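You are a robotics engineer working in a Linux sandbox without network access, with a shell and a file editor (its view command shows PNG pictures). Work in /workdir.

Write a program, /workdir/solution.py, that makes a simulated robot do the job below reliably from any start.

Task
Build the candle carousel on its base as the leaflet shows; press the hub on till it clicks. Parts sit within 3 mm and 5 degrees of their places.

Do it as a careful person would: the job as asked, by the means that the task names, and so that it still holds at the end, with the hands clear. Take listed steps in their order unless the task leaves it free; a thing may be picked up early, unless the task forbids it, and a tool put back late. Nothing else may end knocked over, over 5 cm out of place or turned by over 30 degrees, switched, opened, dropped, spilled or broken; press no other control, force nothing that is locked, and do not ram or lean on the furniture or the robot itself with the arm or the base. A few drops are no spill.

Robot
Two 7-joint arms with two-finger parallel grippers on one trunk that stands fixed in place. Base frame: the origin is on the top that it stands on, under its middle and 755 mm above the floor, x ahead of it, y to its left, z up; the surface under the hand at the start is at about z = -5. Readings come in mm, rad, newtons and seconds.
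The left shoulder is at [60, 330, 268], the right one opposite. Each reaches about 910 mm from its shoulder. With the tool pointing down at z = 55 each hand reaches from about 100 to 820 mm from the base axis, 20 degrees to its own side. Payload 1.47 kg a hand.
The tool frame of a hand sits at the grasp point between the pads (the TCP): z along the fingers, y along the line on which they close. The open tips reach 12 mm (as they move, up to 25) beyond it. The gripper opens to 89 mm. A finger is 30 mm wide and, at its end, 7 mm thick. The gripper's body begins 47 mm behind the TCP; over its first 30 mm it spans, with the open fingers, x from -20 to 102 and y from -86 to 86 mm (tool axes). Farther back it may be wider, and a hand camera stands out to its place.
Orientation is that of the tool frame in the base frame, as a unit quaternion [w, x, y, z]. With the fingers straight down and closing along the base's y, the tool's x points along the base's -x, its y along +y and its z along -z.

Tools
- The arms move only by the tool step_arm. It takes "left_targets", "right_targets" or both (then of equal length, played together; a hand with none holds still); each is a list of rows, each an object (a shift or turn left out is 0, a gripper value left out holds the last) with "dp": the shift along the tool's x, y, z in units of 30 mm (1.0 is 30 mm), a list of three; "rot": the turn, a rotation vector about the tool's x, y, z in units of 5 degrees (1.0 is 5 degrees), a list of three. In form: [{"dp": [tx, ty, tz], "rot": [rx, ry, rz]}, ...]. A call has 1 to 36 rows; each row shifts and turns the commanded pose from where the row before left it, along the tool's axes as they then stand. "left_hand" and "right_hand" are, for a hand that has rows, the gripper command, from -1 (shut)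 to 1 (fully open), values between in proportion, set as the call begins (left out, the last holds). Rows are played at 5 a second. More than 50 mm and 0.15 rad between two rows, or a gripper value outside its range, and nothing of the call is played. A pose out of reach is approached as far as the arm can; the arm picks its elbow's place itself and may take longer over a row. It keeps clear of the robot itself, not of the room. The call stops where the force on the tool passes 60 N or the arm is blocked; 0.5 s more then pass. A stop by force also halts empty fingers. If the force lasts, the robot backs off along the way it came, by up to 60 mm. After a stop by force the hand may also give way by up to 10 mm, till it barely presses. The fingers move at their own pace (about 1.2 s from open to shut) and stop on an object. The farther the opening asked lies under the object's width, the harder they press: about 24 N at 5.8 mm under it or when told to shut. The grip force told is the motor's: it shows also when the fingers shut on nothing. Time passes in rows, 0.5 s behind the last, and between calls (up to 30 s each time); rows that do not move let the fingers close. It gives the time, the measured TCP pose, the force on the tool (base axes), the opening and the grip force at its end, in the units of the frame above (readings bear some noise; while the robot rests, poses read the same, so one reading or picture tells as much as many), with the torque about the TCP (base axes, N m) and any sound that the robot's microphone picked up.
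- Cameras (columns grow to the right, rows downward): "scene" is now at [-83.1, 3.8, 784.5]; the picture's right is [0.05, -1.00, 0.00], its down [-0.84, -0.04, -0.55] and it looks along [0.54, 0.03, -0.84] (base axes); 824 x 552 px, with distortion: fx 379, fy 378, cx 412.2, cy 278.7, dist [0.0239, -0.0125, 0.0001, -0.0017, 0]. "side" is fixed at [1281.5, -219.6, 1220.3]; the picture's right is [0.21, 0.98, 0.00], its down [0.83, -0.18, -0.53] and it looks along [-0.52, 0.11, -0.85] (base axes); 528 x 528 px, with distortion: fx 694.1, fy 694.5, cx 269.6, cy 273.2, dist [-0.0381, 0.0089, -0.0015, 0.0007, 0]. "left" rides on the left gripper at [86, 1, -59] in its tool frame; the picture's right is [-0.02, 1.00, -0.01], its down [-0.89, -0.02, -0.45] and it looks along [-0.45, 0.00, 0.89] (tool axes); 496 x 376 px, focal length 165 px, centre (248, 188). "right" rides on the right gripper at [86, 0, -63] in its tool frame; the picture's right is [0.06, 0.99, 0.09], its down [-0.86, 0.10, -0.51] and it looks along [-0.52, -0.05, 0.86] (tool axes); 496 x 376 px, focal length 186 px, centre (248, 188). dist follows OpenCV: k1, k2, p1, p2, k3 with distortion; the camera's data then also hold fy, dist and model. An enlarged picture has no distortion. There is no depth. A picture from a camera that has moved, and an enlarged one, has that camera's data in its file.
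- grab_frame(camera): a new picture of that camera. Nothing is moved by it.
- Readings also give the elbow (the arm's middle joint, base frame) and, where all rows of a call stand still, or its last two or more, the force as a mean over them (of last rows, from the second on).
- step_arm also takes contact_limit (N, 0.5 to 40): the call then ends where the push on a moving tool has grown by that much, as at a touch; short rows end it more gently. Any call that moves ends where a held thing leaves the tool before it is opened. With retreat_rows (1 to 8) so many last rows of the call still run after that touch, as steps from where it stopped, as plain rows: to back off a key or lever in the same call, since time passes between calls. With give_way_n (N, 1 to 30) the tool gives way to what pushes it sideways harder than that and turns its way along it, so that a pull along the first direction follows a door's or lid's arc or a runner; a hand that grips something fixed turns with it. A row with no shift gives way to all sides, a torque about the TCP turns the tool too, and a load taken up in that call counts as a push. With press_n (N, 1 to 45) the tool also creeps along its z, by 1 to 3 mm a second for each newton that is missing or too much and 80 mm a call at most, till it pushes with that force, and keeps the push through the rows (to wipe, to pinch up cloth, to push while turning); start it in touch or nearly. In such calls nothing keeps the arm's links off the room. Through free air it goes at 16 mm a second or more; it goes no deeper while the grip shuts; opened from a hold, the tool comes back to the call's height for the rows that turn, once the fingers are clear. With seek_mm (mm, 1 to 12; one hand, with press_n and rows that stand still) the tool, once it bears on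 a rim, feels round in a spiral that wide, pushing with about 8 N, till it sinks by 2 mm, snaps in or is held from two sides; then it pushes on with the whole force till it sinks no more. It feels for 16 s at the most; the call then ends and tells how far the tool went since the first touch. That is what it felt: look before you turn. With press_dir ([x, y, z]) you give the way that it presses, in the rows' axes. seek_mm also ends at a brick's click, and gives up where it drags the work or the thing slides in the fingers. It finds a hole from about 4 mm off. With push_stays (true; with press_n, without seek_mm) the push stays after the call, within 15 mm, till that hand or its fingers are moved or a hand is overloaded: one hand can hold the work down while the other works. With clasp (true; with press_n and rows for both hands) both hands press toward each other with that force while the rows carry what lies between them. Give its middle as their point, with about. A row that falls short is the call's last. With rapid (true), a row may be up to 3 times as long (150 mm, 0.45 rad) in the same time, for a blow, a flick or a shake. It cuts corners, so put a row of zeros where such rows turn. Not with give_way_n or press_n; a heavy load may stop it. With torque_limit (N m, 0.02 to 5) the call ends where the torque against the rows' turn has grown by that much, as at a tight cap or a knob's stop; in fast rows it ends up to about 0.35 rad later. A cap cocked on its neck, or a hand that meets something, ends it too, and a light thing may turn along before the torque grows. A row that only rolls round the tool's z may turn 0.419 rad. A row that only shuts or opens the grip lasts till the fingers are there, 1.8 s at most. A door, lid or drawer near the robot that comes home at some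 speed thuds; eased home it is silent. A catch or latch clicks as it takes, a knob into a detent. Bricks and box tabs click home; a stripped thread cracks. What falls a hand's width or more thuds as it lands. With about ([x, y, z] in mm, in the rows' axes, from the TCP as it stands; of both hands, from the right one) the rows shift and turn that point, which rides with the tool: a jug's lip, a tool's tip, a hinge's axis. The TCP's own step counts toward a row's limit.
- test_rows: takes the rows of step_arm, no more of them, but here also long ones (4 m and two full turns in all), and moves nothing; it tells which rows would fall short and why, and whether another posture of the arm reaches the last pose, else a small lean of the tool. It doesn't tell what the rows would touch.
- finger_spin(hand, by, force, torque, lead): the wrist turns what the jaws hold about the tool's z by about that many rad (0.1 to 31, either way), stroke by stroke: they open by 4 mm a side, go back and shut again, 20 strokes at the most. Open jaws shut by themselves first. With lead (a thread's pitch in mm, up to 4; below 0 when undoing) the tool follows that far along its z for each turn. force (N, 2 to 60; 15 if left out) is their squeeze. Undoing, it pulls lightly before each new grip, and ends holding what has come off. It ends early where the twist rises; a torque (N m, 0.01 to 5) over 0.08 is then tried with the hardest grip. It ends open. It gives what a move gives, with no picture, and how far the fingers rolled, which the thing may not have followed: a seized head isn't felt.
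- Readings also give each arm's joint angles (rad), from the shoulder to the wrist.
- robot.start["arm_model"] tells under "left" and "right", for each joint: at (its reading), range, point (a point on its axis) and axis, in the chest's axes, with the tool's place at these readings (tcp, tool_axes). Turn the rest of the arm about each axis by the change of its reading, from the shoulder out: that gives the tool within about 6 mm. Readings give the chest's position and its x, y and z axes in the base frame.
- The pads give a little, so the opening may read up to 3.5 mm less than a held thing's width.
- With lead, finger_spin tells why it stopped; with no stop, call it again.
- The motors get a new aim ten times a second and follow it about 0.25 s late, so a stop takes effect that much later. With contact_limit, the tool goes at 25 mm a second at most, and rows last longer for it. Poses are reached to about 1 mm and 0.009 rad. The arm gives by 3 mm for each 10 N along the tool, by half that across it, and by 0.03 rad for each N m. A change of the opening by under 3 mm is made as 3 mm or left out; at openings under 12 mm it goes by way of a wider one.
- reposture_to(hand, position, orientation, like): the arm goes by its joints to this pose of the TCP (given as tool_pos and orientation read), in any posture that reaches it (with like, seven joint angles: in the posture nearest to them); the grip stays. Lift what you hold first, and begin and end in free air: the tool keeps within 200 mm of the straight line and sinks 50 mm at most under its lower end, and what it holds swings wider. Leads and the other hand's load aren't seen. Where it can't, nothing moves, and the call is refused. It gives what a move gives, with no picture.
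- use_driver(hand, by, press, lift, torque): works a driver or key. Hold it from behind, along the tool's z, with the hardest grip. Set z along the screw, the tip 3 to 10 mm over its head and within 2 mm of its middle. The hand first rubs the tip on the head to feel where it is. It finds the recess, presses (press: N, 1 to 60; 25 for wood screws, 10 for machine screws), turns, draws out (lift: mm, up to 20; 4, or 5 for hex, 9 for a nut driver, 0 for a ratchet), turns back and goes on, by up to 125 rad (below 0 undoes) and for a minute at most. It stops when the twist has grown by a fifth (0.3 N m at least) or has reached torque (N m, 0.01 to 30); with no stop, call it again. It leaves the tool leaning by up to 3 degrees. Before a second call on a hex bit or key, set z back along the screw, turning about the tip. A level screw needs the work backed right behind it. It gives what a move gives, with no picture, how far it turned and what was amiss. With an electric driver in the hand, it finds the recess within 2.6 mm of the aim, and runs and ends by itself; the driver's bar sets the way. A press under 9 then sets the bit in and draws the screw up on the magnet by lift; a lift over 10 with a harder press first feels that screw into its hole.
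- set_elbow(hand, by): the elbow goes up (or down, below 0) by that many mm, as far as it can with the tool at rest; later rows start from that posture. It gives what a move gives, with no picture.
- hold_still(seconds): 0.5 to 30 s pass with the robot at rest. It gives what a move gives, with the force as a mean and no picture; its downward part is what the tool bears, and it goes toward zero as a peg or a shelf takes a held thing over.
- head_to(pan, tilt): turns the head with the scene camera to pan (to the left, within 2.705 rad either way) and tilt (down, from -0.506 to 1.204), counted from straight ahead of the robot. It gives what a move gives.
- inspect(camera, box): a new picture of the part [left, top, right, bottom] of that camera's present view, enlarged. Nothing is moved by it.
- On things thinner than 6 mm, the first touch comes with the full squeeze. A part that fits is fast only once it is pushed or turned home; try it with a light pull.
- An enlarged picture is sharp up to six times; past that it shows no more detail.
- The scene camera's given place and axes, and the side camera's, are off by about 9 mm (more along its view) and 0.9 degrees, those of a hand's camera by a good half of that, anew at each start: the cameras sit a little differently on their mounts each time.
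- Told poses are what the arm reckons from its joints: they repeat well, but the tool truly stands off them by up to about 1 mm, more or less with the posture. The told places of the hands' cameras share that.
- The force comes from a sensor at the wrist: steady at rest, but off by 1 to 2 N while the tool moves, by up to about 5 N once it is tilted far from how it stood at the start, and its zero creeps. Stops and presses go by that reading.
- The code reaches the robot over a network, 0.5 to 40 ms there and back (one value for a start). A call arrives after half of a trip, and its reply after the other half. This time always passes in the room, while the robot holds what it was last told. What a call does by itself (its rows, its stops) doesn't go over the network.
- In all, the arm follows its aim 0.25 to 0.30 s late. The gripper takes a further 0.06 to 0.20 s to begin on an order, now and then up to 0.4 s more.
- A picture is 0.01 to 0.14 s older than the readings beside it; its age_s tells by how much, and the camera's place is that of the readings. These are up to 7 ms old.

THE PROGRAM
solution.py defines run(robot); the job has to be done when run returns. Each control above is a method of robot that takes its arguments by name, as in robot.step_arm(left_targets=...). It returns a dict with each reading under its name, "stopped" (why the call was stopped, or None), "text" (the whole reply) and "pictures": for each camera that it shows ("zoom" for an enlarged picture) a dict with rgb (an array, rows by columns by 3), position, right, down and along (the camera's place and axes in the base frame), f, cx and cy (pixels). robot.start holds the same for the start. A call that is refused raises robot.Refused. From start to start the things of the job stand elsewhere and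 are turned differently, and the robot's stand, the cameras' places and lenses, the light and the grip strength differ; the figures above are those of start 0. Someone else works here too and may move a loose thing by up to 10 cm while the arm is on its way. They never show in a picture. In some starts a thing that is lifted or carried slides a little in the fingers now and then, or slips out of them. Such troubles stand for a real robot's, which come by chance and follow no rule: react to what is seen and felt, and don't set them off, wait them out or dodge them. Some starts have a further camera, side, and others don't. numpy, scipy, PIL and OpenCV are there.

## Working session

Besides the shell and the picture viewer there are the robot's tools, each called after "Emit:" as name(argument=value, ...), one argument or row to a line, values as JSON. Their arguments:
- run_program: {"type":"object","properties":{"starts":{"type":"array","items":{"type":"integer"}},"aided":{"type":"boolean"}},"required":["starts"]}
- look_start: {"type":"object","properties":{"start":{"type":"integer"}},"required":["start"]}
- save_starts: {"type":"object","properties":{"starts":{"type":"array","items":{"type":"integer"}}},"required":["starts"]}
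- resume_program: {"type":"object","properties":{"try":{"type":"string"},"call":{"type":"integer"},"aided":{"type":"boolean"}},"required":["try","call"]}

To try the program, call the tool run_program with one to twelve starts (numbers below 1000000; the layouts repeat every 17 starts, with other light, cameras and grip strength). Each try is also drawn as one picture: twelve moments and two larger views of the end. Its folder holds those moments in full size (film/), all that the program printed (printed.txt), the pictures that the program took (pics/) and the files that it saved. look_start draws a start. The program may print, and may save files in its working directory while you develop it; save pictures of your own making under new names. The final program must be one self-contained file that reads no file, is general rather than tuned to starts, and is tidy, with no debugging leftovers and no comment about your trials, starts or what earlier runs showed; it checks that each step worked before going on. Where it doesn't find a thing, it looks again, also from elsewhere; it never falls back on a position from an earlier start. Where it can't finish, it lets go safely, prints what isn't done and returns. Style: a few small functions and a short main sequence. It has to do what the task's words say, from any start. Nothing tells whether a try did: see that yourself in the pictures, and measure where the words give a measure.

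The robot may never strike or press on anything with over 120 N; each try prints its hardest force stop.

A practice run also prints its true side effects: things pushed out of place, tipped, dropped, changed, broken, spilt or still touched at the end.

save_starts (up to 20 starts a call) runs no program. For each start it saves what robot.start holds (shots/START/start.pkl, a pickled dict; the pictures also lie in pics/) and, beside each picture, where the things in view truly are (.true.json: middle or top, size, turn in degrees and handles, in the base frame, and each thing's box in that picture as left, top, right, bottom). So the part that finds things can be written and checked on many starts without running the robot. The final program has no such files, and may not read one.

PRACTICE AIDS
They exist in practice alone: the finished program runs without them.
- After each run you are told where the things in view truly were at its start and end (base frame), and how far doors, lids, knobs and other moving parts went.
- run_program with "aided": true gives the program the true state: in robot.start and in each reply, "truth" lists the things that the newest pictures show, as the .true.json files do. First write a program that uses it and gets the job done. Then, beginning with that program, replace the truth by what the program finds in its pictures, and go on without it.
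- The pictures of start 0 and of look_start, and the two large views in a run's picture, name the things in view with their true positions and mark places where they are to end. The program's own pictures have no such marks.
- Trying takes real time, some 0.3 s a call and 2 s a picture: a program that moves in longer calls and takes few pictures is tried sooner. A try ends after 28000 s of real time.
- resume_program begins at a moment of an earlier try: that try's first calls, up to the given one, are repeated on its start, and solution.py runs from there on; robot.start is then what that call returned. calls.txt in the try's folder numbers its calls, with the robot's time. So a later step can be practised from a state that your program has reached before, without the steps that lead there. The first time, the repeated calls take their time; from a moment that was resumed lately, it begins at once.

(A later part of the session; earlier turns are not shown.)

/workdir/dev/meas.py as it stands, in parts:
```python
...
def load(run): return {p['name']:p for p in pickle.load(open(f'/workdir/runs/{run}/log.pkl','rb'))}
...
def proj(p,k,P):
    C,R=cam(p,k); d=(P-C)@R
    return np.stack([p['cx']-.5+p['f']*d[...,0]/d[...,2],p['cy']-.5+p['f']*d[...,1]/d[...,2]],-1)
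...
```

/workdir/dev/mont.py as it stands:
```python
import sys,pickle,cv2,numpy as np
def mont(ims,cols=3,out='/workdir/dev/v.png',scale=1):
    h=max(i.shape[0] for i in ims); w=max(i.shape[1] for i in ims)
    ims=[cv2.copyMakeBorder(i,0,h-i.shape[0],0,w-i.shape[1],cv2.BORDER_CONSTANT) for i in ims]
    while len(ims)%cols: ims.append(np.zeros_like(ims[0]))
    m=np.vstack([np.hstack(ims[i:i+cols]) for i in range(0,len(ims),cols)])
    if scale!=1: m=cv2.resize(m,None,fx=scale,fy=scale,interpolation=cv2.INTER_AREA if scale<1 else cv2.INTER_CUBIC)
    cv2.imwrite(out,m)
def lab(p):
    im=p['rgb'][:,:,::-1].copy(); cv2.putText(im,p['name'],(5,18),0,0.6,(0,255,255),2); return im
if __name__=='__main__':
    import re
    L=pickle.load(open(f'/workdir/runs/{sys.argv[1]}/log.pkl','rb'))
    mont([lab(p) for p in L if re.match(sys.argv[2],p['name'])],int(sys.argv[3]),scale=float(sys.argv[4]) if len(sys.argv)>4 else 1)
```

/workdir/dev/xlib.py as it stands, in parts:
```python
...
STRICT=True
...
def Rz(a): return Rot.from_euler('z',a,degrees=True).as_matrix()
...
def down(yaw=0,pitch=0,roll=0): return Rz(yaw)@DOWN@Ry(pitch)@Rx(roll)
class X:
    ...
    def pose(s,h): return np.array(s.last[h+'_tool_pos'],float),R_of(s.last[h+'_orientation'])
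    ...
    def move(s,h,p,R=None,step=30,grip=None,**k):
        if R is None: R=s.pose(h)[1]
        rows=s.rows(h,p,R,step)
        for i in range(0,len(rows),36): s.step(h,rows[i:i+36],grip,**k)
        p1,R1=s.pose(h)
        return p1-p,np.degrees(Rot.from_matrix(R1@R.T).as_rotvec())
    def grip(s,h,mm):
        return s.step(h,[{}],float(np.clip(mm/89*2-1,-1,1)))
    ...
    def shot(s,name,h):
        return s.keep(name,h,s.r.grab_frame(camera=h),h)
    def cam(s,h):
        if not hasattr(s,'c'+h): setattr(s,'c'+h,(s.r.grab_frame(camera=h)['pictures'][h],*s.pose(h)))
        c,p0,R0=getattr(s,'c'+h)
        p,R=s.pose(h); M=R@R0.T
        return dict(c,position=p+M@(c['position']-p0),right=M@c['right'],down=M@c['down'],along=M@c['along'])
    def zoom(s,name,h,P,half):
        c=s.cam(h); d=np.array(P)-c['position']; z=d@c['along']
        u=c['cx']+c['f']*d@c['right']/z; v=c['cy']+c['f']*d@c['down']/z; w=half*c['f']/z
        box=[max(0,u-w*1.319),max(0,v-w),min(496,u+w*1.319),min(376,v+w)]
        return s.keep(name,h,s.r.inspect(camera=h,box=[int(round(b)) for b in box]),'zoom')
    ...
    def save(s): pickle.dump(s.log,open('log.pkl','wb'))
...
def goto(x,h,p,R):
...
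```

Emit:
run_program(
  starts=[0,1,2,3,4,5,6,7,8,9,10,11],
  aided=true,
)

```text
start 0: the program ran to its end; ended at 10 s after 10 calls; force stops 0; side effects: none; picture: runs/014_start0/film.png
truly, at the start (base frame, mm): carousel base middle [454.0, -78.0, 31.0], turned -59.0 degrees; carousel turntable middle [232.0, 214.0, 75.0], turned -160.0 degrees; carousel fir middle [386.0, 57.0, 48.0], turned 120.0 degrees; carousel snowman middle [351.0, 118.0, 43.0], turned 120.0 degrees; tealight middle [442.0, 150.0, 18.0], turned -94.0 degrees; carousel post middle [325.0, 22.0, 73.0], turned 120.0 degrees; tealight middle [374.0, 235.0, 18.0], turned 17.0 degrees; carousel post middle [290.0, 83.0, 73.0], turned 120.0 degrees; carousel beam middle [486.0, 179.0, 20.0], turned -60.0 degrees; carousel vane middle [683.0, -195.0, 25.0], turned -60.0 degrees; carousel vane middle [605.0, -240.0, 25.0], turned -60.0 degrees; carousel vane middle [495.0, -276.0, 13.0], turned -15.0 degrees; carousel vane middle [780.0, -277.0, 15.0], turned 148.0 degrees; carousel vane middle [678.0, -365.0, 25.0], turned -60.0 degrees; carousel vane middle [600.0, -411.0, 25.0], turned -60.0 degrees; vane hub middle [400.0, 341.0, 32.0], turned -91.0 degrees
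truly, at the end (base frame, mm): carousel base middle [454.0, -78.0, 31.0], turned -59.0 degrees; carousel turntable middle [232.0, 214.0, 75.0], turned -160.0 degrees; carousel fir middle [386.0, 57.0, 48.0], turned 120.0 degrees; carousel snowman middle [351.0, 118.0, 43.0], turned 120.0 degrees; tealight middle [442.0, 150.0, 18.0], turned -94.0 degrees; carousel post middle [325.0, 22.0, 73.0], turned 120.0 degrees; tealight middle [374.0, 235.0, 18.0], turned 17.0 degrees; carousel post middle [290.0, 83.0, 73.0], turned 120.0 degrees; carousel beam middle [486.0, 179.0, 20.0], turned -60.0 degrees; carousel vane middle [683.0, -195.0, 25.0], turned -60.0 degrees; carousel vane middle [605.0, -240.0, 25.0], turned -60.0 degrees; carousel vane middle [495.0, -276.0, 13.0], turned -15.0 degrees; carousel vane middle [780.0, -277.0, 15.0], turned 148.0 degrees; carousel vane middle [678.0, -365.0, 25.0], turned -60.0 degrees; carousel vane middle [600.0, -411.0, 25.0], turned -60.0 degrees; vane hub middle [400.0, 341.0, 32.0], turned -91.0 degrees

start 1: the program ran to its end; ended at 10 s after 10 calls; force stops 0; side effects: none; picture: runs/014_start1/film.png
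truly, at the start (base frame, mm): carousel base middle [513.0, -173.0, 36.0], turned 81.0 degrees; carousel turntable middle [522.0, 174.0, 80.0], turned -180.0 degrees; carousel fir middle [542.0, -24.0, 48.0], turned 101.0 degrees; carousel snowman middle [502.0, 51.0, 43.0], turned -129.0 degrees; tealight middle [602.0, -1.0, 22.0], turned 107.0 degrees; carousel post middle [451.0, 10.0, 77.0], turned -43.0 degrees; tealight middle [618.0, 109.0, 22.0], turned -147.0 degrees; carousel post middle [461.0, 79.0, 77.0], turned 82.0 degrees; carousel beam middle [668.0, 40.0, 25.0], turned -101.0 degrees; carousel vane middle [595.0, -383.0, 29.0], turned -98.0 degrees; carousel vane middle [506.0, -370.0, 29.0], turned -98.0 degrees; carousel vane middle [417.0, -356.0, 29.0], turned -98.0 degrees; carousel vane middle [574.0, -526.0, 29.0], turned -98.0 degrees; carousel vane middle [485.0, -513.0, 29.0], turned -98.0 degrees; carousel vane middle [396.0, -500.0, 29.0], turned -98.0 degrees; vane hub middle [702.0, 238.0, 37.0], turned 161.0 degrees
truly, at the end (base frame, mm): carousel base middle [513.0, -173.0, 36.0], turned 81.0 degrees; carousel turntable middle [522.0, 174.0, 80.0], turned -180.0 degrees; carousel fir middle [542.0, -24.0, 48.0], turned 101.0 degrees; carousel snowman middle [502.0, 51.0, 43.0], turned -129.0 degrees; tealight middle [602.0, -1.0, 22.0], turned 107.0 degrees; carousel post middle [451.0, 10.0, 77.0], turned -43.0 degrees; tealight middle [618.0, 109.0, 22.0], turned -147.0 degrees; carousel post middle [461.0, 79.0, 77.0], turned 82.0 degrees; carousel beam middle [668.0, 40.0, 25.0], turned -101.0 degrees; carousel vane middle [595.0, -383.0, 29.0], turned -98.0 degrees; carousel vane middle [506.0, -370.0, 29.0], turned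 -98.0 degrees; carousel vane middle [417.0, -356.0, 29.0], turned -98.0 degrees; carousel vane middle [574.0, -526.0, 29.0], turned -98.0 degrees; carousel vane middle [485.0, -513.0, 29.0], turned -98.0 degrees; carousel vane middle [396.0, -500.0, 29.0], turned -98.0 degrees; vane hub middle [702.0, 238.0, 37.0], turned 161.0 degrees

start 2: the program ran to its end; ended at 10 s after 10 calls; force stops 0; side effects: none; picture: runs/014_start2/film.png
truly, at the start (base frame, mm): carousel base middle [502.0, -71.0, 33.0], turned -168.0 degrees; carousel turntable middle [435.0, 337.0, 77.0], turned -69.0 degrees; carousel fir middle [704.0, -76.0, 45.0], turned -145.0 degrees; carousel snowman middle [671.0, 32.0, 40.0], turned 131.0 degrees; tealight middle [569.0, 168.0, 19.0], turned 177.0 degrees; carousel post middle [422.0, 71.0, 74.0], turned 82.0 degrees; tealight middle [396.0, 182.0, 19.0], turned -98.0 degrees; carousel post middle [407.0, 140.0, 74.0], turned 28.0 degrees; carousel beam middle [611.0, 187.0, 22.0], turned 116.0 degrees; carousel vane middle [726.0, -211.0, 17.0], turned 124.0 degrees; carousel vane middle [606.0, -265.0, 26.0], turned -78.0 degrees; carousel vane middle [465.0, -316.0, 10.0], turned -79.0 degrees; carousel vane middle [725.0, -388.0, 26.0], turned -78.0 degrees; carousel vane middle [637.0, -407.0, 26.0], turned -78.0 degrees; carousel vane middle [549.0, -425.0, 26.0], turned -78.0 degrees; vane hub middle [584.0, 354.0, 34.0], turned -178.0 degrees
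truly, at the end (base frame, mm): carousel base middle [502.0, -71.0, 33.0], turned -168.0 degrees; carousel turntable middle [435.0, 337.0, 77.0], turned -69.0 degrees; carousel fir middle [704.0, -76.0, 45.0], turned -145.0 degrees; carousel snowman middle [671.0, 32.0, 40.0], turned 131.0 degrees; tealight middle [569.0, 168.0, 19.0], turned 177.0 degrees; carousel post middle [422.0, 71.0, 74.0], turned 82.0 degrees; tealight middle [396.0, 182.0, 19.0], turned -98.0 degrees; carousel post middle [407.0, 140.0, 74.0], turned 28.0 degrees; carousel beam middle [611.0, 187.0, 22.0], turned 116.0 degrees; carousel vane middle [726.0, -211.0, 17.0], turned 124.0 degrees; carousel vane middle [606.0, -265.0, 26.0], turned -78.0 degrees; carousel vane middle [465.0, -316.0, 10.0], turned -79.0 degrees; carousel vane middle [725.0, -388.0, 26.0], turned -78.0 degrees; carousel vane middle [637.0, -407.0, 26.0], turned -78.0 degrees; carousel vane middle [549.0, -425.0, 26.0], turned -78.0 degrees; vane hub middle [584.0, 354.0, 34.0], turned -178.0 degrees

start 3: the program ran to its end; ended at 10 s after 10 calls; force stops 0; side effects: carousel leaflet is still touched; picture: runs/014_start3/film.png
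truly, at the start (base frame, mm): carousel base middle [463.0, -73.0, 27.0], turned 131.0 degrees; carousel turntable middle [205.0, 141.0, 71.0], turned -133.0 degrees; carousel fir middle [338.0, 44.0, 44.0], turned -160.0 degrees; carousel snowman middle [367.0, 95.0, 15.0], turned 83.0 degrees; tealight middle [367.0, 127.0, 14.0], turned 177.0 degrees; carousel post middle [276.0, -28.0, 65.0], turned 109.0 degrees; tealight middle [331.0, 169.0, 14.0], turned -50.0 degrees; carousel post middle [231.0, 77.0, 65.0], turned 32.0 degrees; carousel beam middle [431.0, 184.0, 16.0], turned -59.0 degrees; carousel vane middle [673.0, -154.0, 20.0], turned -50.0 degrees; carousel vane middle [604.0, -211.0, 20.0], turned -50.0 degrees; carousel vane middle [535.0, -269.0, 20.0], turned -50.0 degrees; carousel vane middle [766.0, -265.0, 20.0], turned -50.0 degrees; carousel vane middle [697.0, -323.0, 20.0], turned -50.0 degrees; carousel vane middle [628.0, -380.0, 20.0], turned -50.0 degrees; vane hub middle [309.0, 338.0, 28.0], turned 119.0 degrees
truly, at the end (base frame, mm): carousel base middle [463.0, -73.0, 27.0], turned 131.0 degrees; carousel turntable middle [205.0, 141.0, 71.0], turned -133.0 degrees; carousel fir middle [338.0, 44.0, 44.0], turned -160.0 degrees; carousel snowman middle [367.0, 95.0, 15.0], turned 83.0 degrees; tealight middle [367.0, 127.0, 14.0], turned 177.0 degrees; carousel post middle [276.0, -28.0, 65.0], turned 109.0 degrees; tealight middle [331.0, 169.0, 14.0], turned -50.0 degrees; carousel post middle [231.0, 77.0, 65.0], turned 32.0 degrees; carousel beam middle [431.0, 184.0, 16.0], turned -59.0 degrees; carousel vane middle [673.0, -154.0, 20.0], turned -50.0 degrees; carousel vane middle [604.0, -211.0, 20.0], turned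 -50.0 degrees; carousel vane middle [535.0, -269.0, 20.0], turned -50.0 degrees; carousel vane middle [766.0, -265.0, 20.0], turned -50.0 degrees; carousel vane middle [697.0, -323.0, 20.0], turned -50.0 degrees; carousel vane middle [628.0, -380.0, 20.0], turned -50.0 degrees; vane hub middle [309.0, 338.0, 28.0], turned 119.0 degrees

start 4: the program ran to its end; ended at 10 s after 10 calls; force stops 0; side effects: none; picture: runs/014_start4/film.png
truly, at the start (base frame, mm): carousel base middle [515.0, -101.0, 35.0], turned 88.0 degrees; carousel turntable middle [351.0, 272.0, 79.0], turned -148.0 degrees; carousel fir middle [436.0, 49.0, 48.0], turned 8.0 degrees; carousel snowman middle [528.0, 96.0, 23.0], turned 121.0 degrees; tealight middle [675.0, -32.0, 18.0], turned 133.0 degrees; carousel post middle [395.0, 61.0, 77.0], turned 58.0 degrees; tealight middle [439.0, 214.0, 22.0], turned 3.0 degrees; carousel post middle [382.0, 129.0, 77.0], turned 100.0 degrees; carousel beam middle [600.0, 154.0, 24.0], turned 100.0 degrees; carousel vane middle [705.0, -208.0, 13.0], turned 100.0 degrees; carousel vane middle [569.0, -281.0, 28.0], turned -80.0 degrees; carousel vane middle [480.0, -297.0, 28.0], turned -80.0 degrees; carousel vane middle [705.0, -420.0, 16.0], turned 153.0 degrees; carousel vane middle [595.0, -424.0, 28.0], turned -80.0 degrees; carousel vane middle [506.0, -440.0, 28.0], turned -80.0 degrees; vane hub middle [512.0, 331.0, 36.0], turned 123.0 degrees
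truly, at the end (base frame, mm): carousel base middle [515.0, -101.0, 35.0], turned 88.0 degrees; carousel turntable middle [351.0, 272.0, 79.0], turned -148.0 degrees; carousel fir middle [436.0, 49.0, 48.0], turned 8.0 degrees; carousel snowman middle [528.0, 96.0, 23.0], turned 121.0 degrees; tealight middle [675.0, -32.0, 18.0], turned 133.0 degrees; carousel post middle [395.0, 61.0, 77.0], turned 58.0 degrees; tealight middle [439.0, 214.0, 22.0], turned 3.0 degrees; carousel post middle [382.0, 129.0, 77.0], turned 100.0 degrees; carousel beam middle [600.0, 154.0, 24.0], turned 100.0 degrees; carousel vane middle [705.0, -208.0, 13.0], turned 100.0 degrees; carousel vane middle [569.0, -281.0, 28.0], turned -80.0 degrees; carousel vane middle [480.0, -297.0, 28.0], turned -80.0 degrees; carousel vane middle [705.0, -420.0, 16.0], turned 153.0 degrees; carousel vane middle [595.0, -424.0, 28.0], turned -80.0 degrees; carousel vane middle [506.0, -440.0, 28.0], turned -80.0 degrees; vane hub middle [512.0, 331.0, 36.0], turned 123.0 degrees

start 5: the program ran to its end; ended at 10 s after 10 calls; force stops 0; side effects: none; picture: runs/014_start5/film.png
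truly, at the start (base frame, mm): carousel base middle [516.0, -74.0, 32.0], turned -92.0 degrees; carousel turntable middle [501.0, 325.0, 76.0], turned 129.0 degrees; carousel fir middle [643.0, -148.0, 44.0], turned -161.0 degrees; carousel snowman middle [664.0, -53.0, 39.0], turned 133.0 degrees; tealight middle [579.0, 141.0, 18.0], turned 160.0 degrees; carousel post middle [423.0, 68.0, 70.0], turned -126.0 degrees; tealight middle [616.0, 264.0, 18.0], turned 81.0 degrees; carousel post middle [438.0, 161.0, 73.0], turned -83.0 degrees; carousel beam middle [662.0, 136.0, 18.0], turned 59.0 degrees; carousel vane middle [630.0, -279.0, 25.0], turned -91.0 degrees; carousel vane middle [540.0, -277.0, 25.0], turned -91.0 degrees; carousel vane middle [450.0, -276.0, 25.0], turned -91.0 degrees; carousel vane middle [627.0, -424.0, 25.0], turned -91.0 degrees; carousel vane middle [537.0, -422.0, 25.0], turned -91.0 degrees; carousel vane middle [447.0, -421.0, 25.0], turned -91.0 degrees; vane hub middle [677.0, 333.0, 33.0], turned -73.0 degrees
truly, at the end (base frame, mm): carousel base middle [516.0, -74.0, 32.0], turned -92.0 degrees; carousel turntable middle [501.0, 325.0, 76.0], turned 129.0 degrees; carousel fir middle [643.0, -148.0, 44.0], turned -161.0 degrees; carousel snowman middle [664.0, -53.0, 39.0], turned 133.0 degrees; tealight middle [579.0, 141.0, 18.0], turned 160.0 degrees; carousel post middle [423.0, 68.0, 70.0], turned -126.0 degrees; tealight middle [616.0, 264.0, 18.0], turned 81.0 degrees; carousel post middle [438.0, 161.0, 73.0], turned -83.0 degrees; carousel beam middle [662.0, 136.0, 18.0], turned 59.0 degrees; carousel vane middle [630.0, -279.0, 25.0], turned -91.0 degrees; carousel vane middle [540.0, -277.0, 25.0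], turned -91.0 degrees; carousel vane middle [450.0, -276.0, 25.0], turned -91.0 degrees; carousel vane middle [627.0, -424.0, 25.0], turned -91.0 degrees; carousel vane middle [537.0, -422.0, 25.0], turned -91.0 degrees; carousel vane middle [447.0, -421.0, 25.0], turned -91.0 degrees; vane hub middle [677.0, 333.0, 33.0], turned -73.0 degrees

start 6: the program ran to its end; ended at 11 s after 10 calls; force stops 0; side effects: none; picture: runs/014_start6/film.png
truly, at the start (base frame, mm): carousel base middle [531.0, -133.0, 32.0], turned -106.0 degrees; carousel turntable middle [524.0, 272.0, 76.0], turned 127.0 degrees; carousel fir middle [490.0, 49.0, 44.0], turned -62.0 degrees; carousel snowman middle [583.0, 113.0, 39.0], turned -175.0 degrees; tealight middle [586.0, 59.0, 18.0], turned -167.0 degrees; carousel post middle [449.0, 61.0, 73.0], turned 86.0 degrees; tealight middle [607.0, 154.0, 18.0], turned -140.0 degrees; carousel post middle [454.0, 131.0, 73.0], turned -36.0 degrees; carousel beam middle [662.0, 94.0, 21.0], turned -102.0 degrees; carousel vane middle [702.0, -166.0, 7.0], turned -118.0 degrees; carousel vane middle [530.0, -313.0, 25.0], turned -94.0 degrees; carousel vane middle [242.0, -314.0, 4.0], turned -34.0 degrees; carousel vane middle [630.0, -375.0, 13.0], turned -178.0 degrees; carousel vane middle [519.0, -457.0, 25.0], turned -94.0 degrees; carousel vane middle [430.0, -451.0, 25.0], turned -94.0 degrees; vane hub middle [670.0, 258.0, 33.0], turned 52.0 degrees
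truly, at the end (base frame, mm): carousel base middle [531.0, -133.0, 32.0], turned -106.0 degrees; carousel turntable middle [524.0, 272.0, 76.0], turned 127.0 degrees; carousel fir middle [490.0, 49.0, 44.0], turned -62.0 degrees; carousel snowman middle [583.0, 113.0, 39.0], turned -175.0 degrees; tealight middle [586.0, 59.0, 18.0], turned -167.0 degrees; carousel post middle [449.0, 61.0, 73.0], turned 86.0 degrees; tealight middle [607.0, 154.0, 18.0], turned -140.0 degrees; carousel post middle [454.0, 131.0, 73.0], turned -36.0 degrees; carousel beam middle [662.0, 94.0, 21.0], turned -102.0 degrees; carousel vane middle [702.0, -166.0, 7.0], turned -118.0 degrees; carousel vane middle [530.0, -313.0, 25.0], turned -94.0 degrees; carousel vane middle [242.0, -314.0, 4.0], turned -34.0 degrees; carousel vane middle [630.0, -375.0, 13.0], turned -178.0 degrees; carousel vane middle [519.0, -457.0, 25.0], turned -94.0 degrees; carousel vane middle [430.0, -451.0, 25.0], turned -94.0 degrees; vane hub middle [670.0, 258.0, 33.0], turned 52.0 degrees

start 7: the program ran to its end; ended at 10 s after 10 calls; force stops 0; side effects: none; picture: runs/014_start7/film.png
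truly, at the start (base frame, mm): carousel base middle [537.0, -116.0, 32.0], turned 87.0 degrees; carousel turntable middle [450.0, 278.0, 76.0], turned 103.0 degrees; carousel fir middle [466.0, 2.0, 20.0], turned 176.0 degrees; carousel snowman middle [467.0, 144.0, 44.0], turned 108.0 degrees; tealight middle [549.0, 129.0, 18.0], turned -68.0 degrees; carousel post middle [395.0, 76.0, 73.0], turned 88.0 degrees; tealight middle [545.0, 207.0, 18.0], turned -171.0 degrees; carousel post middle [398.0, 146.0, 73.0], turned 0.0 degrees; carousel beam middle [623.0, 145.0, 21.0], turned -99.0 degrees; carousel vane middle [582.0, -298.0, 25.0], turned -92.0 degrees; carousel vane middle [492.0, -294.0, 25.0], turned -92.0 degrees; carousel vane middle [402.0, -291.0, 25.0], turned -92.0 degrees; carousel vane middle [577.0, -443.0, 25.0], turned -92.0 degrees; carousel vane middle [487.0, -439.0, 25.0], turned -92.0 degrees; carousel vane middle [397.0, -436.0, 25.0], turned -92.0 degrees; vane hub middle [637.0, 312.0, 33.0], turned 144.0 degrees
truly, at the end (base frame, mm): carousel base middle [537.0, -116.0, 32.0], turned 87.0 degrees; carousel turntable middle [450.0, 278.0, 76.0], turned 103.0 degrees; carousel fir middle [466.0, 2.0, 20.0], turned 176.0 degrees; carousel snowman middle [467.0, 144.0, 44.0], turned 108.0 degrees; tealight middle [549.0, 129.0, 18.0], turned -68.0 degrees; carousel post middle [395.0, 76.0, 73.0], turned 88.0 degrees; tealight middle [545.0, 207.0, 18.0], turned -171.0 degrees; carousel post middle [398.0, 146.0, 73.0], turned 0.0 degrees; carousel beam middle [623.0, 145.0, 21.0], turned -99.0 degrees; carousel vane middle [582.0, -298.0, 25.0], turned -92.0 degrees; carousel vane middle [492.0, -294.0, 25.0], turned -92.0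 degrees; carousel vane middle [402.0, -291.0, 25.0], turned -92.0 degrees; carousel vane middle [577.0, -443.0, 25.0], turned -92.0 degrees; carousel vane middle [487.0, -439.0, 25.0], turned -92.0 degrees; carousel vane middle [397.0, -436.0, 25.0], turned -92.0 degrees; vane hub middle [637.0, 312.0, 33.0], turned 144.0 degrees

start 8: the program ran to its end; ended at 13 s after 10 calls; force stops 0; side effects: none; picture: runs/014_start8/film.png
truly, at the start (base frame, mm): carousel base middle [463.0, -225.0, 27.0], turned 64.0 degrees; carousel turntable middle [479.0, 188.0, 71.0], turned -44.0 degrees; carousel fir middle [475.0, -86.0, 39.0], turned -25.0 degrees; carousel snowman middle [471.0, 2.0, 39.0], turned -178.0 degrees; tealight middle [535.0, -96.0, 14.0], turned -50.0 degrees; carousel post middle [385.0, -48.0, 68.0], turned -45.0 degrees; tealight middle [568.0, 20.0, 14.0], turned 135.0 degrees; carousel post middle [403.0, 20.0, 68.0], turned 75.0 degrees; carousel beam middle [610.0, -51.0, 16.0], turned 75.0 degrees; carousel vane middle [556.0, -423.0, 5.0], turned 82.0 degrees; carousel vane middle [397.0, -431.0, 20.0], turned -105.0 degrees; carousel vane middle [310.0, -408.0, 20.0], turned -105.0 degrees; carousel vane middle [446.0, -594.0, 20.0], turned -105.0 degrees; carousel vane middle [359.0, -571.0, 20.0], turned -105.0 degrees; carousel vane middle [272.0, -548.0, 20.0], turned -105.0 degrees; vane hub middle [591.0, 115.0, 28.0], turned -153.0 degrees
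truly, at the end (base frame, mm): carousel base middle [463.0, -225.0, 27.0], turned 64.0 degrees; carousel turntable middle [479.0, 188.0, 71.0], turned -44.0 degrees; carousel fir middle [475.0, -86.0, 39.0], turned -25.0 degrees; carousel snowman middle [471.0, 2.0, 39.0], turned -178.0 degrees; tealight middle [535.0, -96.0, 14.0], turned -50.0 degrees; carousel post middle [385.0, -48.0, 68.0], turned -45.0 degrees; tealight middle [568.0, 20.0, 14.0], turned 135.0 degrees; carousel post middle [403.0, 20.0, 68.0], turned 75.0 degrees; carousel beam middle [610.0, -51.0, 16.0], turned 75.0 degrees; carousel vane middle [556.0, -423.0, 5.0], turned 82.0 degrees; carousel vane middle [397.0, -431.0, 20.0], turned -105.0 degrees; carousel vane middle [310.0, -408.0, 20.0], turned -105.0 degrees; carousel vane middle [446.0, -594.0, 20.0], turned -105.0 degrees; carousel vane middle [359.0, -571.0, 20.0], turned -105.0 degrees; carousel vane middle [272.0, -548.0, 20.0], turned -105.0 degrees; vane hub middle [591.0, 115.0, 28.0], turned -153.0 degrees

start 9: the program ran to its end; ended at 11 s after 10 calls; force stops 0; side effects: none; picture: runs/014_start9/film.png
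truly, at the start (base frame, mm): carousel base middle [381.0, -40.0, 32.0], turned 47.0 degrees; carousel turntable middle [84.0, 128.0, 76.0], turned 156.0 degrees; carousel fir middle [589.0, 3.0, 45.0], turned 2.0 degrees; carousel snowman middle [440.0, 152.0, 40.0], turned 172.0 degrees; tealight middle [493.0, 77.0, 19.0], turned 39.0 degrees; carousel post middle [244.0, -14.0, 70.0], turned -24.0 degrees; tealight middle [250.0, 179.0, 19.0], turned -36.0 degrees; carousel post middle [177.0, 52.0, 74.0], turned 161.0 degrees; carousel beam middle [315.0, 208.0, 21.0], turned -31.0 degrees; carousel vane middle [637.0, -87.0, 25.0], turned -41.0 degrees; carousel vane middle [578.0, -155.0, 25.0], turned -41.0 degrees; carousel vane middle [518.0, -222.0, 25.0], turned -41.0 degrees; carousel vane middle [746.0, -183.0, 25.0], turned -41.0 degrees; carousel vane middle [687.0, -251.0, 25.0], turned -41.0 degrees; carousel vane middle [627.0, -318.0, 25.0], turned -41.0 degrees; vane hub middle [245.0, 319.0, 33.0], turned 32.0 degrees
truly, at the end (base frame, mm): carousel base middle [381.0, -40.0, 32.0], turned 47.0 degrees; carousel turntable middle [84.0, 128.0, 76.0], turned 156.0 degrees; carousel fir middle [589.0, 3.0, 45.0], turned 2.0 degrees; carousel snowman middle [440.0, 152.0, 40.0], turned 172.0 degrees; tealight middle [493.0, 77.0, 19.0], turned 39.0 degrees; carousel post middle [244.0, -14.0, 70.0], turned -24.0 degrees; tealight middle [250.0, 179.0, 19.0], turned -36.0 degrees; carousel post middle [177.0, 52.0, 74.0], turned 161.0 degrees; carousel beam middle [315.0, 208.0, 21.0], turned -31.0 degrees; carousel vane middle [637.0, -87.0, 25.0], turned -41.0 degrees; carousel vane middle [578.0, -155.0, 25.0], turned -41.0 degrees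; carousel vane middle [518.0, -222.0, 25.0], turned -41.0 degrees; carousel vane middle [746.0, -183.0, 25.0], turned -41.0 degrees; carousel vane middle [687.0, -251.0, 25.0], turned -41.0 degrees; carousel vane middle [627.0, -318.0, 25.0], turned -41.0 degrees; vane hub middle [245.0, 319.0, 33.0], turned 32.0 degrees

start 10: the program ran to its end; ended at 10 s after 10 calls; force stops 0; side effects: none; picture: runs/014_start10/film.png
truly, at the start (base frame, mm): carousel base middle [485.0, -84.0, 35.0], turned 29.0 degrees; carousel turntable middle [307.0, 222.0, 79.0], turned -40.0 degrees; carousel fir middle [655.0, -86.0, 47.0], turned -66.0 degrees; carousel snowman middle [478.0, 62.0, 23.0], turned -137.0 degrees; tealight middle [518.0, 107.0, 22.0], turned 122.0 degrees; carousel post middle [375.0, 28.0, 76.0], turned 91.0 degrees; tealight middle [434.0, 202.0, 22.0], turned 177.0 degrees; carousel post middle [357.0, 95.0, 76.0], turned 105.0 degrees; carousel beam middle [572.0, 120.0, 24.0], turned -105.0 degrees; carousel vane middle [676.0, -195.0, 16.0], turned 127.0 degrees; carousel vane middle [575.0, -299.0, 28.0], turned -75.0 degrees; carousel vane middle [376.0, -396.0, 8.0], turned 31.0 degrees; carousel vane middle [699.0, -416.0, 28.0], turned -75.0 degrees; carousel vane middle [612.0, -439.0, 28.0], turned -75.0 degrees; carousel vane middle [525.0, -462.0, 28.0], turned -75.0 degrees; vane hub middle [528.0, 336.0, 36.0], turned -174.0 degrees
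truly, at the end (base frame, mm): carousel base middle [485.0, -84.0, 35.0], turned 29.0 degrees; carousel turntable middle [307.0, 222.0, 79.0], turned -40.0 degrees; carousel fir middle [655.0, -86.0, 47.0], turned -66.0 degrees; carousel snowman middle [478.0, 62.0, 23.0], turned -137.0 degrees; tealight middle [518.0, 107.0, 22.0], turned 122.0 degrees; carousel post middle [375.0, 28.0, 76.0], turned 91.0 degrees; tealight middle [434.0, 202.0, 22.0], turned 177.0 degrees; carousel post middle [357.0, 95.0, 76.0], turned 105.0 degrees; carousel beam middle [572.0, 120.0, 24.0], turned -105.0 degrees; carousel vane middle [676.0, -195.0, 16.0], turned 127.0 degrees; carousel vane middle [575.0, -299.0, 28.0], turned -75.0 degrees; carousel vane middle [376.0, -396.0, 8.0], turned 31.0 degrees; carousel vane middle [699.0, -416.0, 28.0], turned -75.0 degrees; carousel vane middle [612.0, -439.0, 28.0], turned -75.0 degrees; carousel vane middle [525.0, -462.0, 28.0], turned -75.0 degrees; vane hub middle [528.0, 336.0, 36.0], turned -174.0 degrees

start 11: the program ran to its end; ended at 10 s after 10 calls; force stops 0; side effects: carousel leaflet is still touched; picture: runs/014_start11/film.png
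truly, at the start (base frame, mm): carousel base middle [437.0, -79.0, 32.0], turned 111.0 degrees; carousel turntable middle [193.0, 221.0, 76.0], turned -147.0 degrees; carousel fir middle [329.0, 35.0, 44.0], turned -140.0 degrees; carousel snowman middle [305.0, 131.0, 44.0], turned 119.0 degrees; tealight middle [383.0, 150.0, 19.0], turned 172.0 degrees; carousel post middle [277.0, 36.0, 73.0], turned 119.0 degrees; tealight middle [341.0, 207.0, 19.0], turned -165.0 degrees; carousel post middle [243.0, 97.0, 73.0], turned 115.0 degrees; carousel beam middle [439.0, 182.0, 21.0], turned 97.0 degrees; carousel vane middle [666.0, -149.0, 10.0], turned -114.0 degrees; carousel vane middle [550.0, -233.0, 25.0], turned -61.0 degrees; carousel vane middle [471.0, -276.0, 25.0], turned -61.0 degrees; carousel vane middle [699.0, -317.0, 25.0], turned -61.0 degrees; carousel vane middle [620.0, -360.0, 25.0], turned -61.0 degrees; carousel vane middle [541.0, -403.0, 25.0], turned -61.0 degrees; vane hub middle [334.0, 340.0, 33.0], turned -168.0 degrees
truly, at the end (base frame, mm): carousel base middle [437.0, -79.0, 32.0], turned 111.0 degrees; carousel turntable middle [193.0, 221.0, 76.0], turned -147.0 degrees; carousel fir middle [329.0, 35.0, 44.0], turned -140.0 degrees; carousel snowman middle [305.0, 131.0, 44.0], turned 119.0 degrees; tealight middle [383.0, 150.0, 19.0], turned 172.0 degrees; carousel post middle [277.0, 36.0, 73.0], turned 119.0 degrees; tealight middle [341.0, 207.0, 19.0], turned -165.0 degrees; carousel post middle [243.0, 97.0, 73.0], turned 115.0 degrees; carousel beam middle [439.0, 182.0, 21.0], turned 97.0 degrees; carousel vane middle [666.0, -149.0, 10.0], turned -114.0 degrees; carousel vane middle [550.0, -233.0, 25.0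], turned -61.0 degrees; carousel vane middle [471.0, -276.0, 25.0], turned -61.0 degrees; carousel vane middle [699.0, -317.0, 25.0], turned -61.0 degrees; carousel vane middle [620.0, -360.0, 25.0], turned -61.0 degrees; carousel vane middle [541.0, -403.0, 25.0], turned -61.0 degrees; vane hub middle [334.0, 340.0, 33.0], turned -168.0 degrees
```

```bash
cd /workdir/dev; python3 - <<'E'
from mont import *
ims=[]
for s in (3,11,9,6):
    L=pickle.load(open(f'/workdir/runs/014_start{s}/log.pkl','rb')); ims.append(lab(L[0]))
mont(ims,2)
E
ls ../runs/014_start3 ../runs/014_start3/film
```

```text
../runs/014_start3:
calls.txt
film
film.png
log.pkl
pics
printed.txt
solution.py

../runs/014_start3/film:
00_0s.png
01_0s.png
02_8s.png
03_8s.png
04_8s.png
05_8s.png
06_10s.png
07_10s.png
08_10s.png
09_10s.png
10_10s.png
11_10s.png
```

View /workdir/dev/v.png

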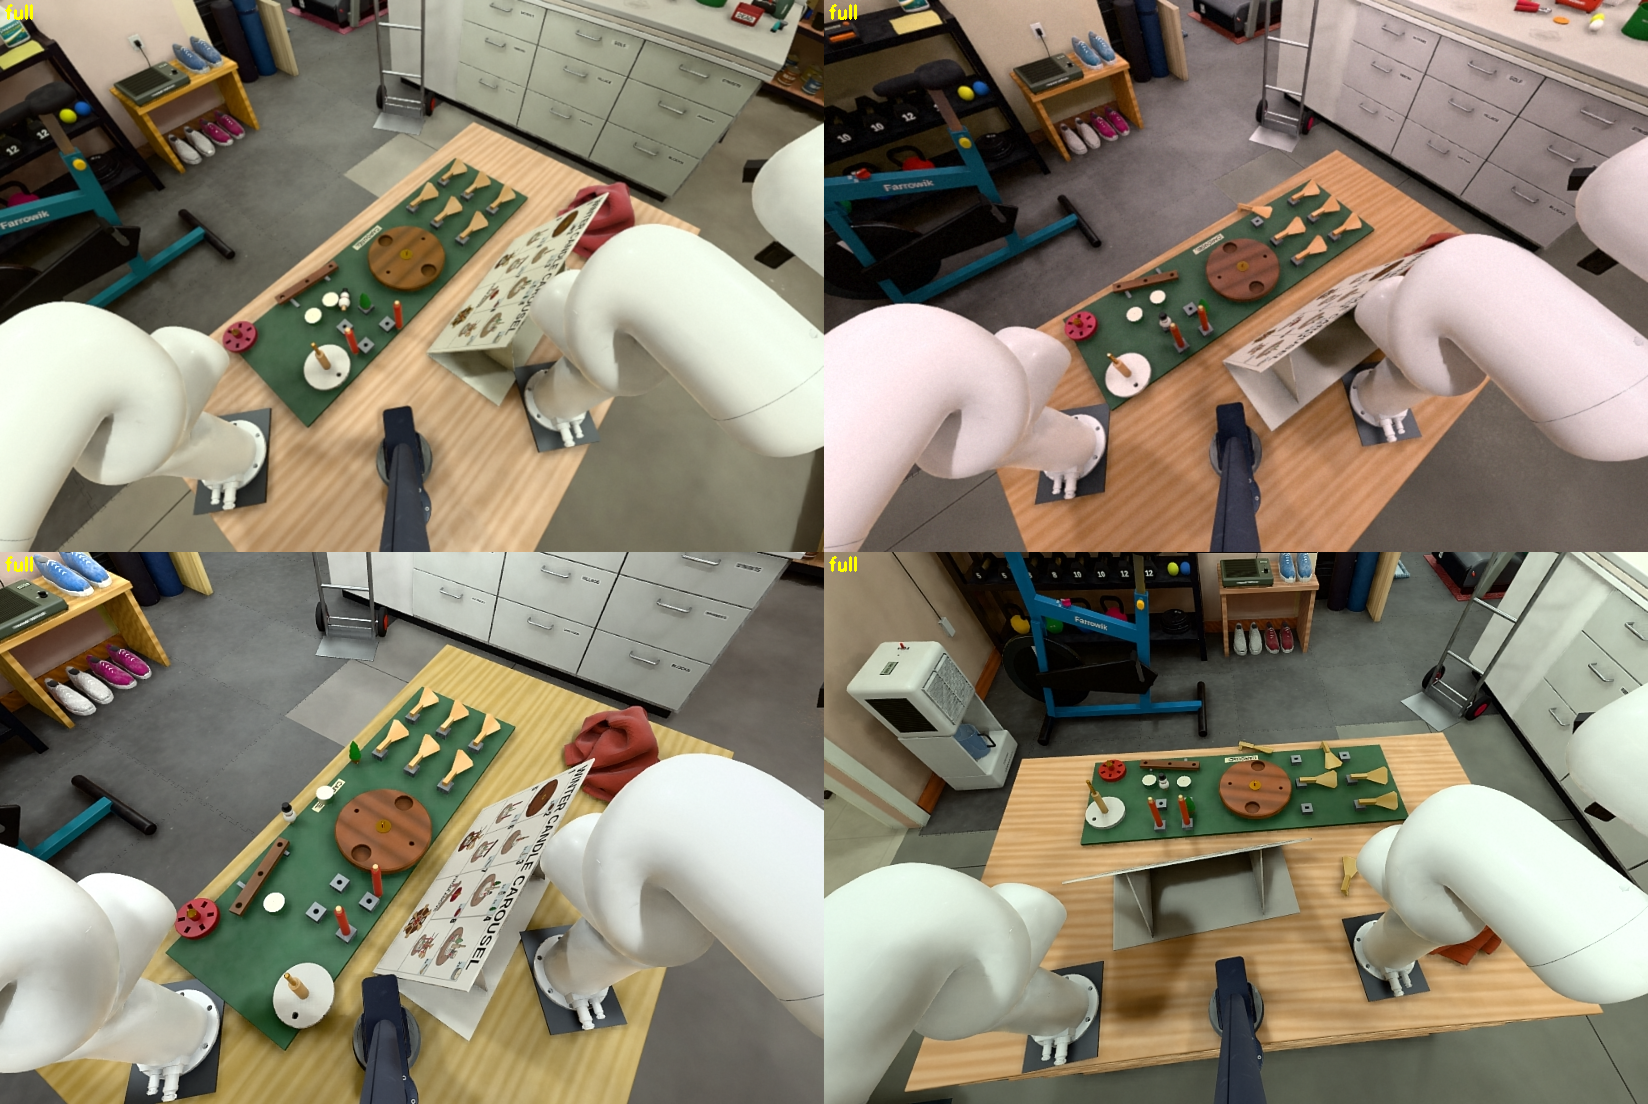

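View /workdir/runs/014_start3/film.png

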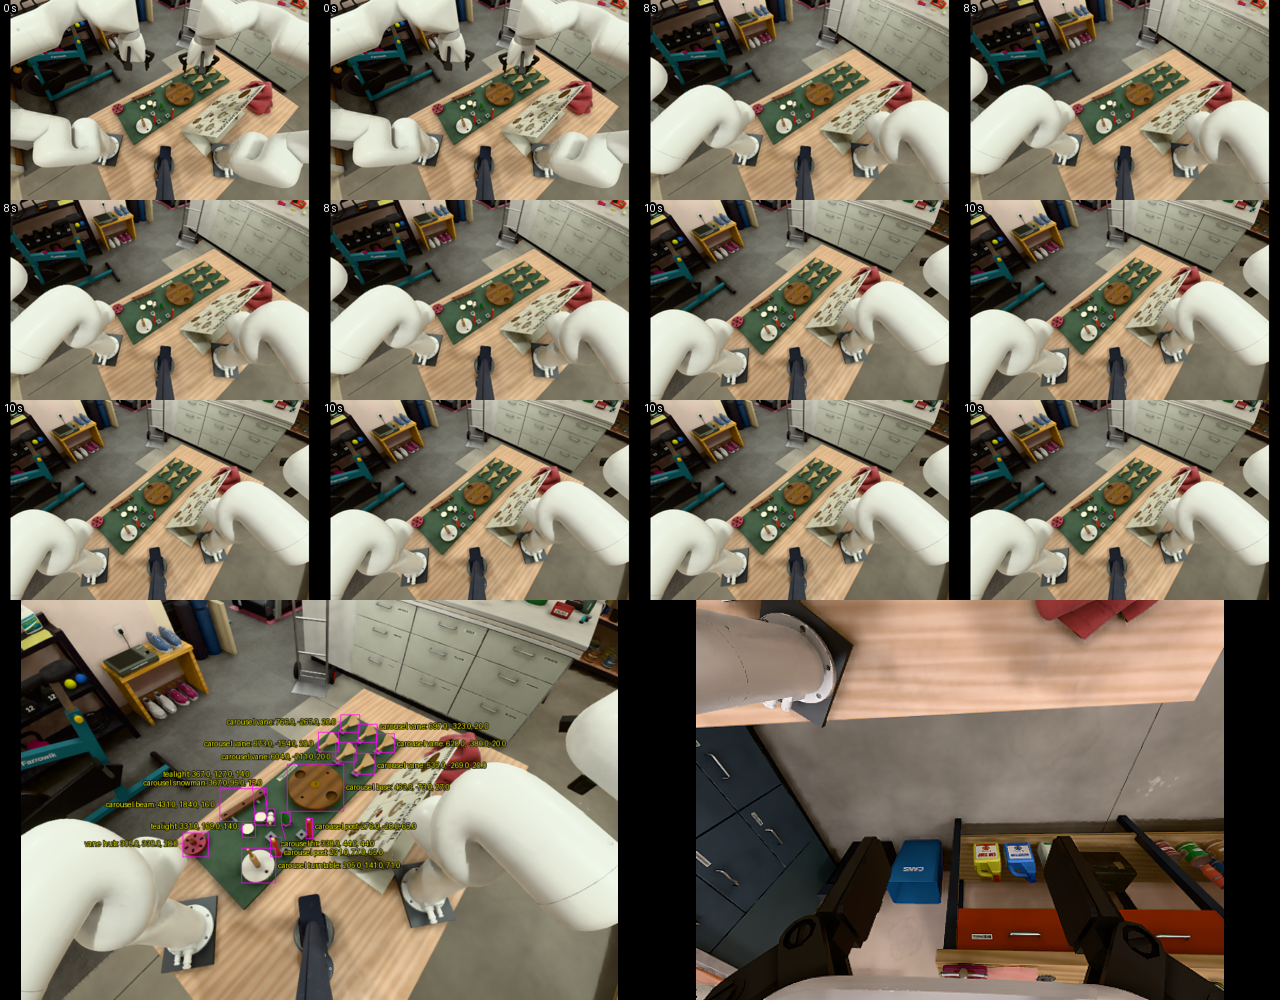

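```bash
cd /workdir
cat > dev/e9.py <<'E'
def lookat(x,h,eye,P,roll=0):
    c=x.cam(h); p,R0=x.pose(h); ct=R0.T@(c['position']-p)
    Rc=R0.T@np.array([c['right'],c['down'],c['along']]).T
    a=np.array(P,float)-eye; a/=np.linalg.norm(a); r=np.cross([0,0,1],a); r/=np.linalg.norm(r)
    R=np.array([r,np.cross(a,r),a]).T@Rz(roll)@Rc.T; U,_,V=np.linalg.svd(R); R=U@V
    return np.array(eye)-R@ct,R
def run(robot):
    global STRICT
    x=X(robot); STRICT=False
    x.move('right',[*x.pose('right')[0][:2],400])
    goto(x,'right',[640,-330,200],down(0))
    def rec(name,P=None,half=None):
        x.last=robot.hold_still(seconds=.5)
        p=x.zoom(name,'left',P,half); p['oq']=x.last['right_joint angles']; p['other']=x.pose('right'); p['ogap']=x.last['right_finger_gap']
    for i,(eye,P) in enumerate((([300,120,380],[330,-330,400]),([560,60,420],[330,-330,400]),([250,-50,640],[300,-330,380]))):
        if goto(x,'left',*lookat(x,'left',np.array(eye,float),P)): rec(f'arm{i}',P,300); rec(f'sh{i}',[80,-330,290],170)
    p=x.shot('side','side'); p['oq']=x.last['right_joint angles']
    p=x.shot('scene','scene'); p['oq']=x.last['right_joint angles']
    goto(x,'left',*lookat(x,'left',np.array([520,200,380.]),[520,-200,380]))
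    C=np.array([520,-200,300.])
    for yaw,gap in ((0,89),(-90,89),(-90,40),(-90,16),(-180,16),(-270,16)):
        goto(x,'right',C,down(yaw)); x.grip('right',gap); rec(f'g{yaw}_{gap}',C+[0,0,90],130)
    x.save()
E
cat dev/xlib.py dev/e9.py > solution.py
```

```text
(no output)
```

Emit:
run_program(
  starts=[0],
)

```text
start 0: the program ran to its end; ended at 40 s after 41 calls; force stops 0; side effects: none; picture: runs/015_start0/film.png
truly, at the start (base frame, mm): carousel base middle [454.0, -78.0, 31.0], turned -59.0 degrees; carousel turntable middle [232.0, 214.0, 75.0], turned -160.0 degrees; carousel fir middle [386.0, 57.0, 48.0], turned 120.0 degrees; carousel snowman middle [351.0, 118.0, 43.0], turned 120.0 degrees; tealight middle [442.0, 150.0, 18.0], turned -94.0 degrees; carousel post middle [325.0, 22.0, 73.0], turned 120.0 degrees; tealight middle [374.0, 235.0, 18.0], turned 17.0 degrees; carousel post middle [290.0, 83.0, 73.0], turned 120.0 degrees; carousel beam middle [486.0, 179.0, 20.0], turned -60.0 degrees; carousel vane middle [683.0, -195.0, 25.0], turned -60.0 degrees; carousel vane middle [605.0, -240.0, 25.0], turned -60.0 degrees; carousel vane middle [495.0, -276.0, 13.0], turned -15.0 degrees; carousel vane middle [780.0, -277.0, 15.0], turned 148.0 degrees; carousel vane middle [678.0, -365.0, 25.0], turned -60.0 degrees; carousel vane middle [600.0, -411.0, 25.0], turned -60.0 degrees; vane hub middle [400.0, 341.0, 32.0], turned -91.0 degrees
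truly, at the end (base frame, mm): carousel base middle [454.0, -78.0, 31.0], turned -59.0 degrees; carousel turntable middle [232.0, 214.0, 75.0], turned -160.0 degrees; carousel fir middle [386.0, 57.0, 48.0], turned 120.0 degrees; carousel snowman middle [351.0, 118.0, 43.0], turned 120.0 degrees; tealight middle [442.0, 150.0, 18.0], turned -94.0 degrees; carousel post middle [325.0, 22.0, 73.0], turned 120.0 degrees; tealight middle [374.0, 235.0, 18.0], turned 17.0 degrees; carousel post middle [290.0, 83.0, 73.0], turned 120.0 degrees; carousel beam middle [486.0, 179.0, 20.0], turned -60.0 degrees; carousel vane middle [683.0, -195.0, 25.0], turned -60.0 degrees; carousel vane middle [605.0, -240.0, 25.0], turned -60.0 degrees; carousel vane middle [495.0, -276.0, 13.0], turned -15.0 degrees; carousel vane middle [780.0, -277.0, 15.0], turned 148.0 degrees; carousel vane middle [678.0, -365.0, 25.0], turned -60.0 degrees; carousel vane middle [600.0, -411.0, 25.0], turned -60.0 degrees; vane hub middle [400.0, 341.0, 32.0], turned -91.0 degrees
REFUSED [ 268.62 -149.16  616.27] None it found no way there; nothing moved
```

```bash
cd /workdir/dev; cat > m10.py <<'E'
exec(open('m8.py').read().split('ims=[]')[0])
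G=load('015_start0'); ims=[]
for n in ('g0_89','g-90_89','g-90_40','g-90_16','g-180_16','g-270_16'):
    p=G[n]; o,R=p['other']; C,_=cam(p,kl); print(n,o-C,p['ogap'])
    w=R[:,0] if abs(R[0,0])>.7 else R[:,1]
    U,Z=np.meshgrid(np.arange(-110,130,.4),np.arange(-200,40,.4)); uv=proj(p,kl,o+U[...,None]*w+Z[...,None]*R[:,2]).astype(np.float32)
    im=cv2.remap(p['rgb'][:,:,::-1],uv[...,0],uv[...,1],cv2.INTER_CUBIC); im=(255*(im/255.)**.6).astype(np.uint8)
    for z in range(-200,40,20):
        y=int((z+200)*2.5); cv2.putText(im,str(z),(2,y+4),0,.4,(0,0,255))
        for q in range(-100,130,20): cv2.circle(im,(int((q+110)*2.5),y),1,(255,0,255),-1)
    for q in range(-100,130,20): cv2.putText(im,str(q),(int((q+110)*2.5)-10,592),0,.4,(0,0,255))
    ims.append(im)
mont(ims,3)
E
python3 m10.py
```

```text
['turnown', 'turna', 'turnb', 'turnc', 'snowown', 'snowa', 'snowb', 'snowc'] ['tt', 'firown', 'fira', 'firb', 'firc']
g0_89 [   2.63 -394.05  -79.88] 88.8
g-90_89 [   2.53 -393.65  -80.48] 88.8
g-90_40 [   2.53 -393.75  -80.58] 39.6
g-90_16 [   2.53 -393.65  -80.58] 15.6
g-180_16 [   2.63 -394.15  -80.08] 15.6
g-270_16 [   2.63 -393.55  -80.38] 15.6
```

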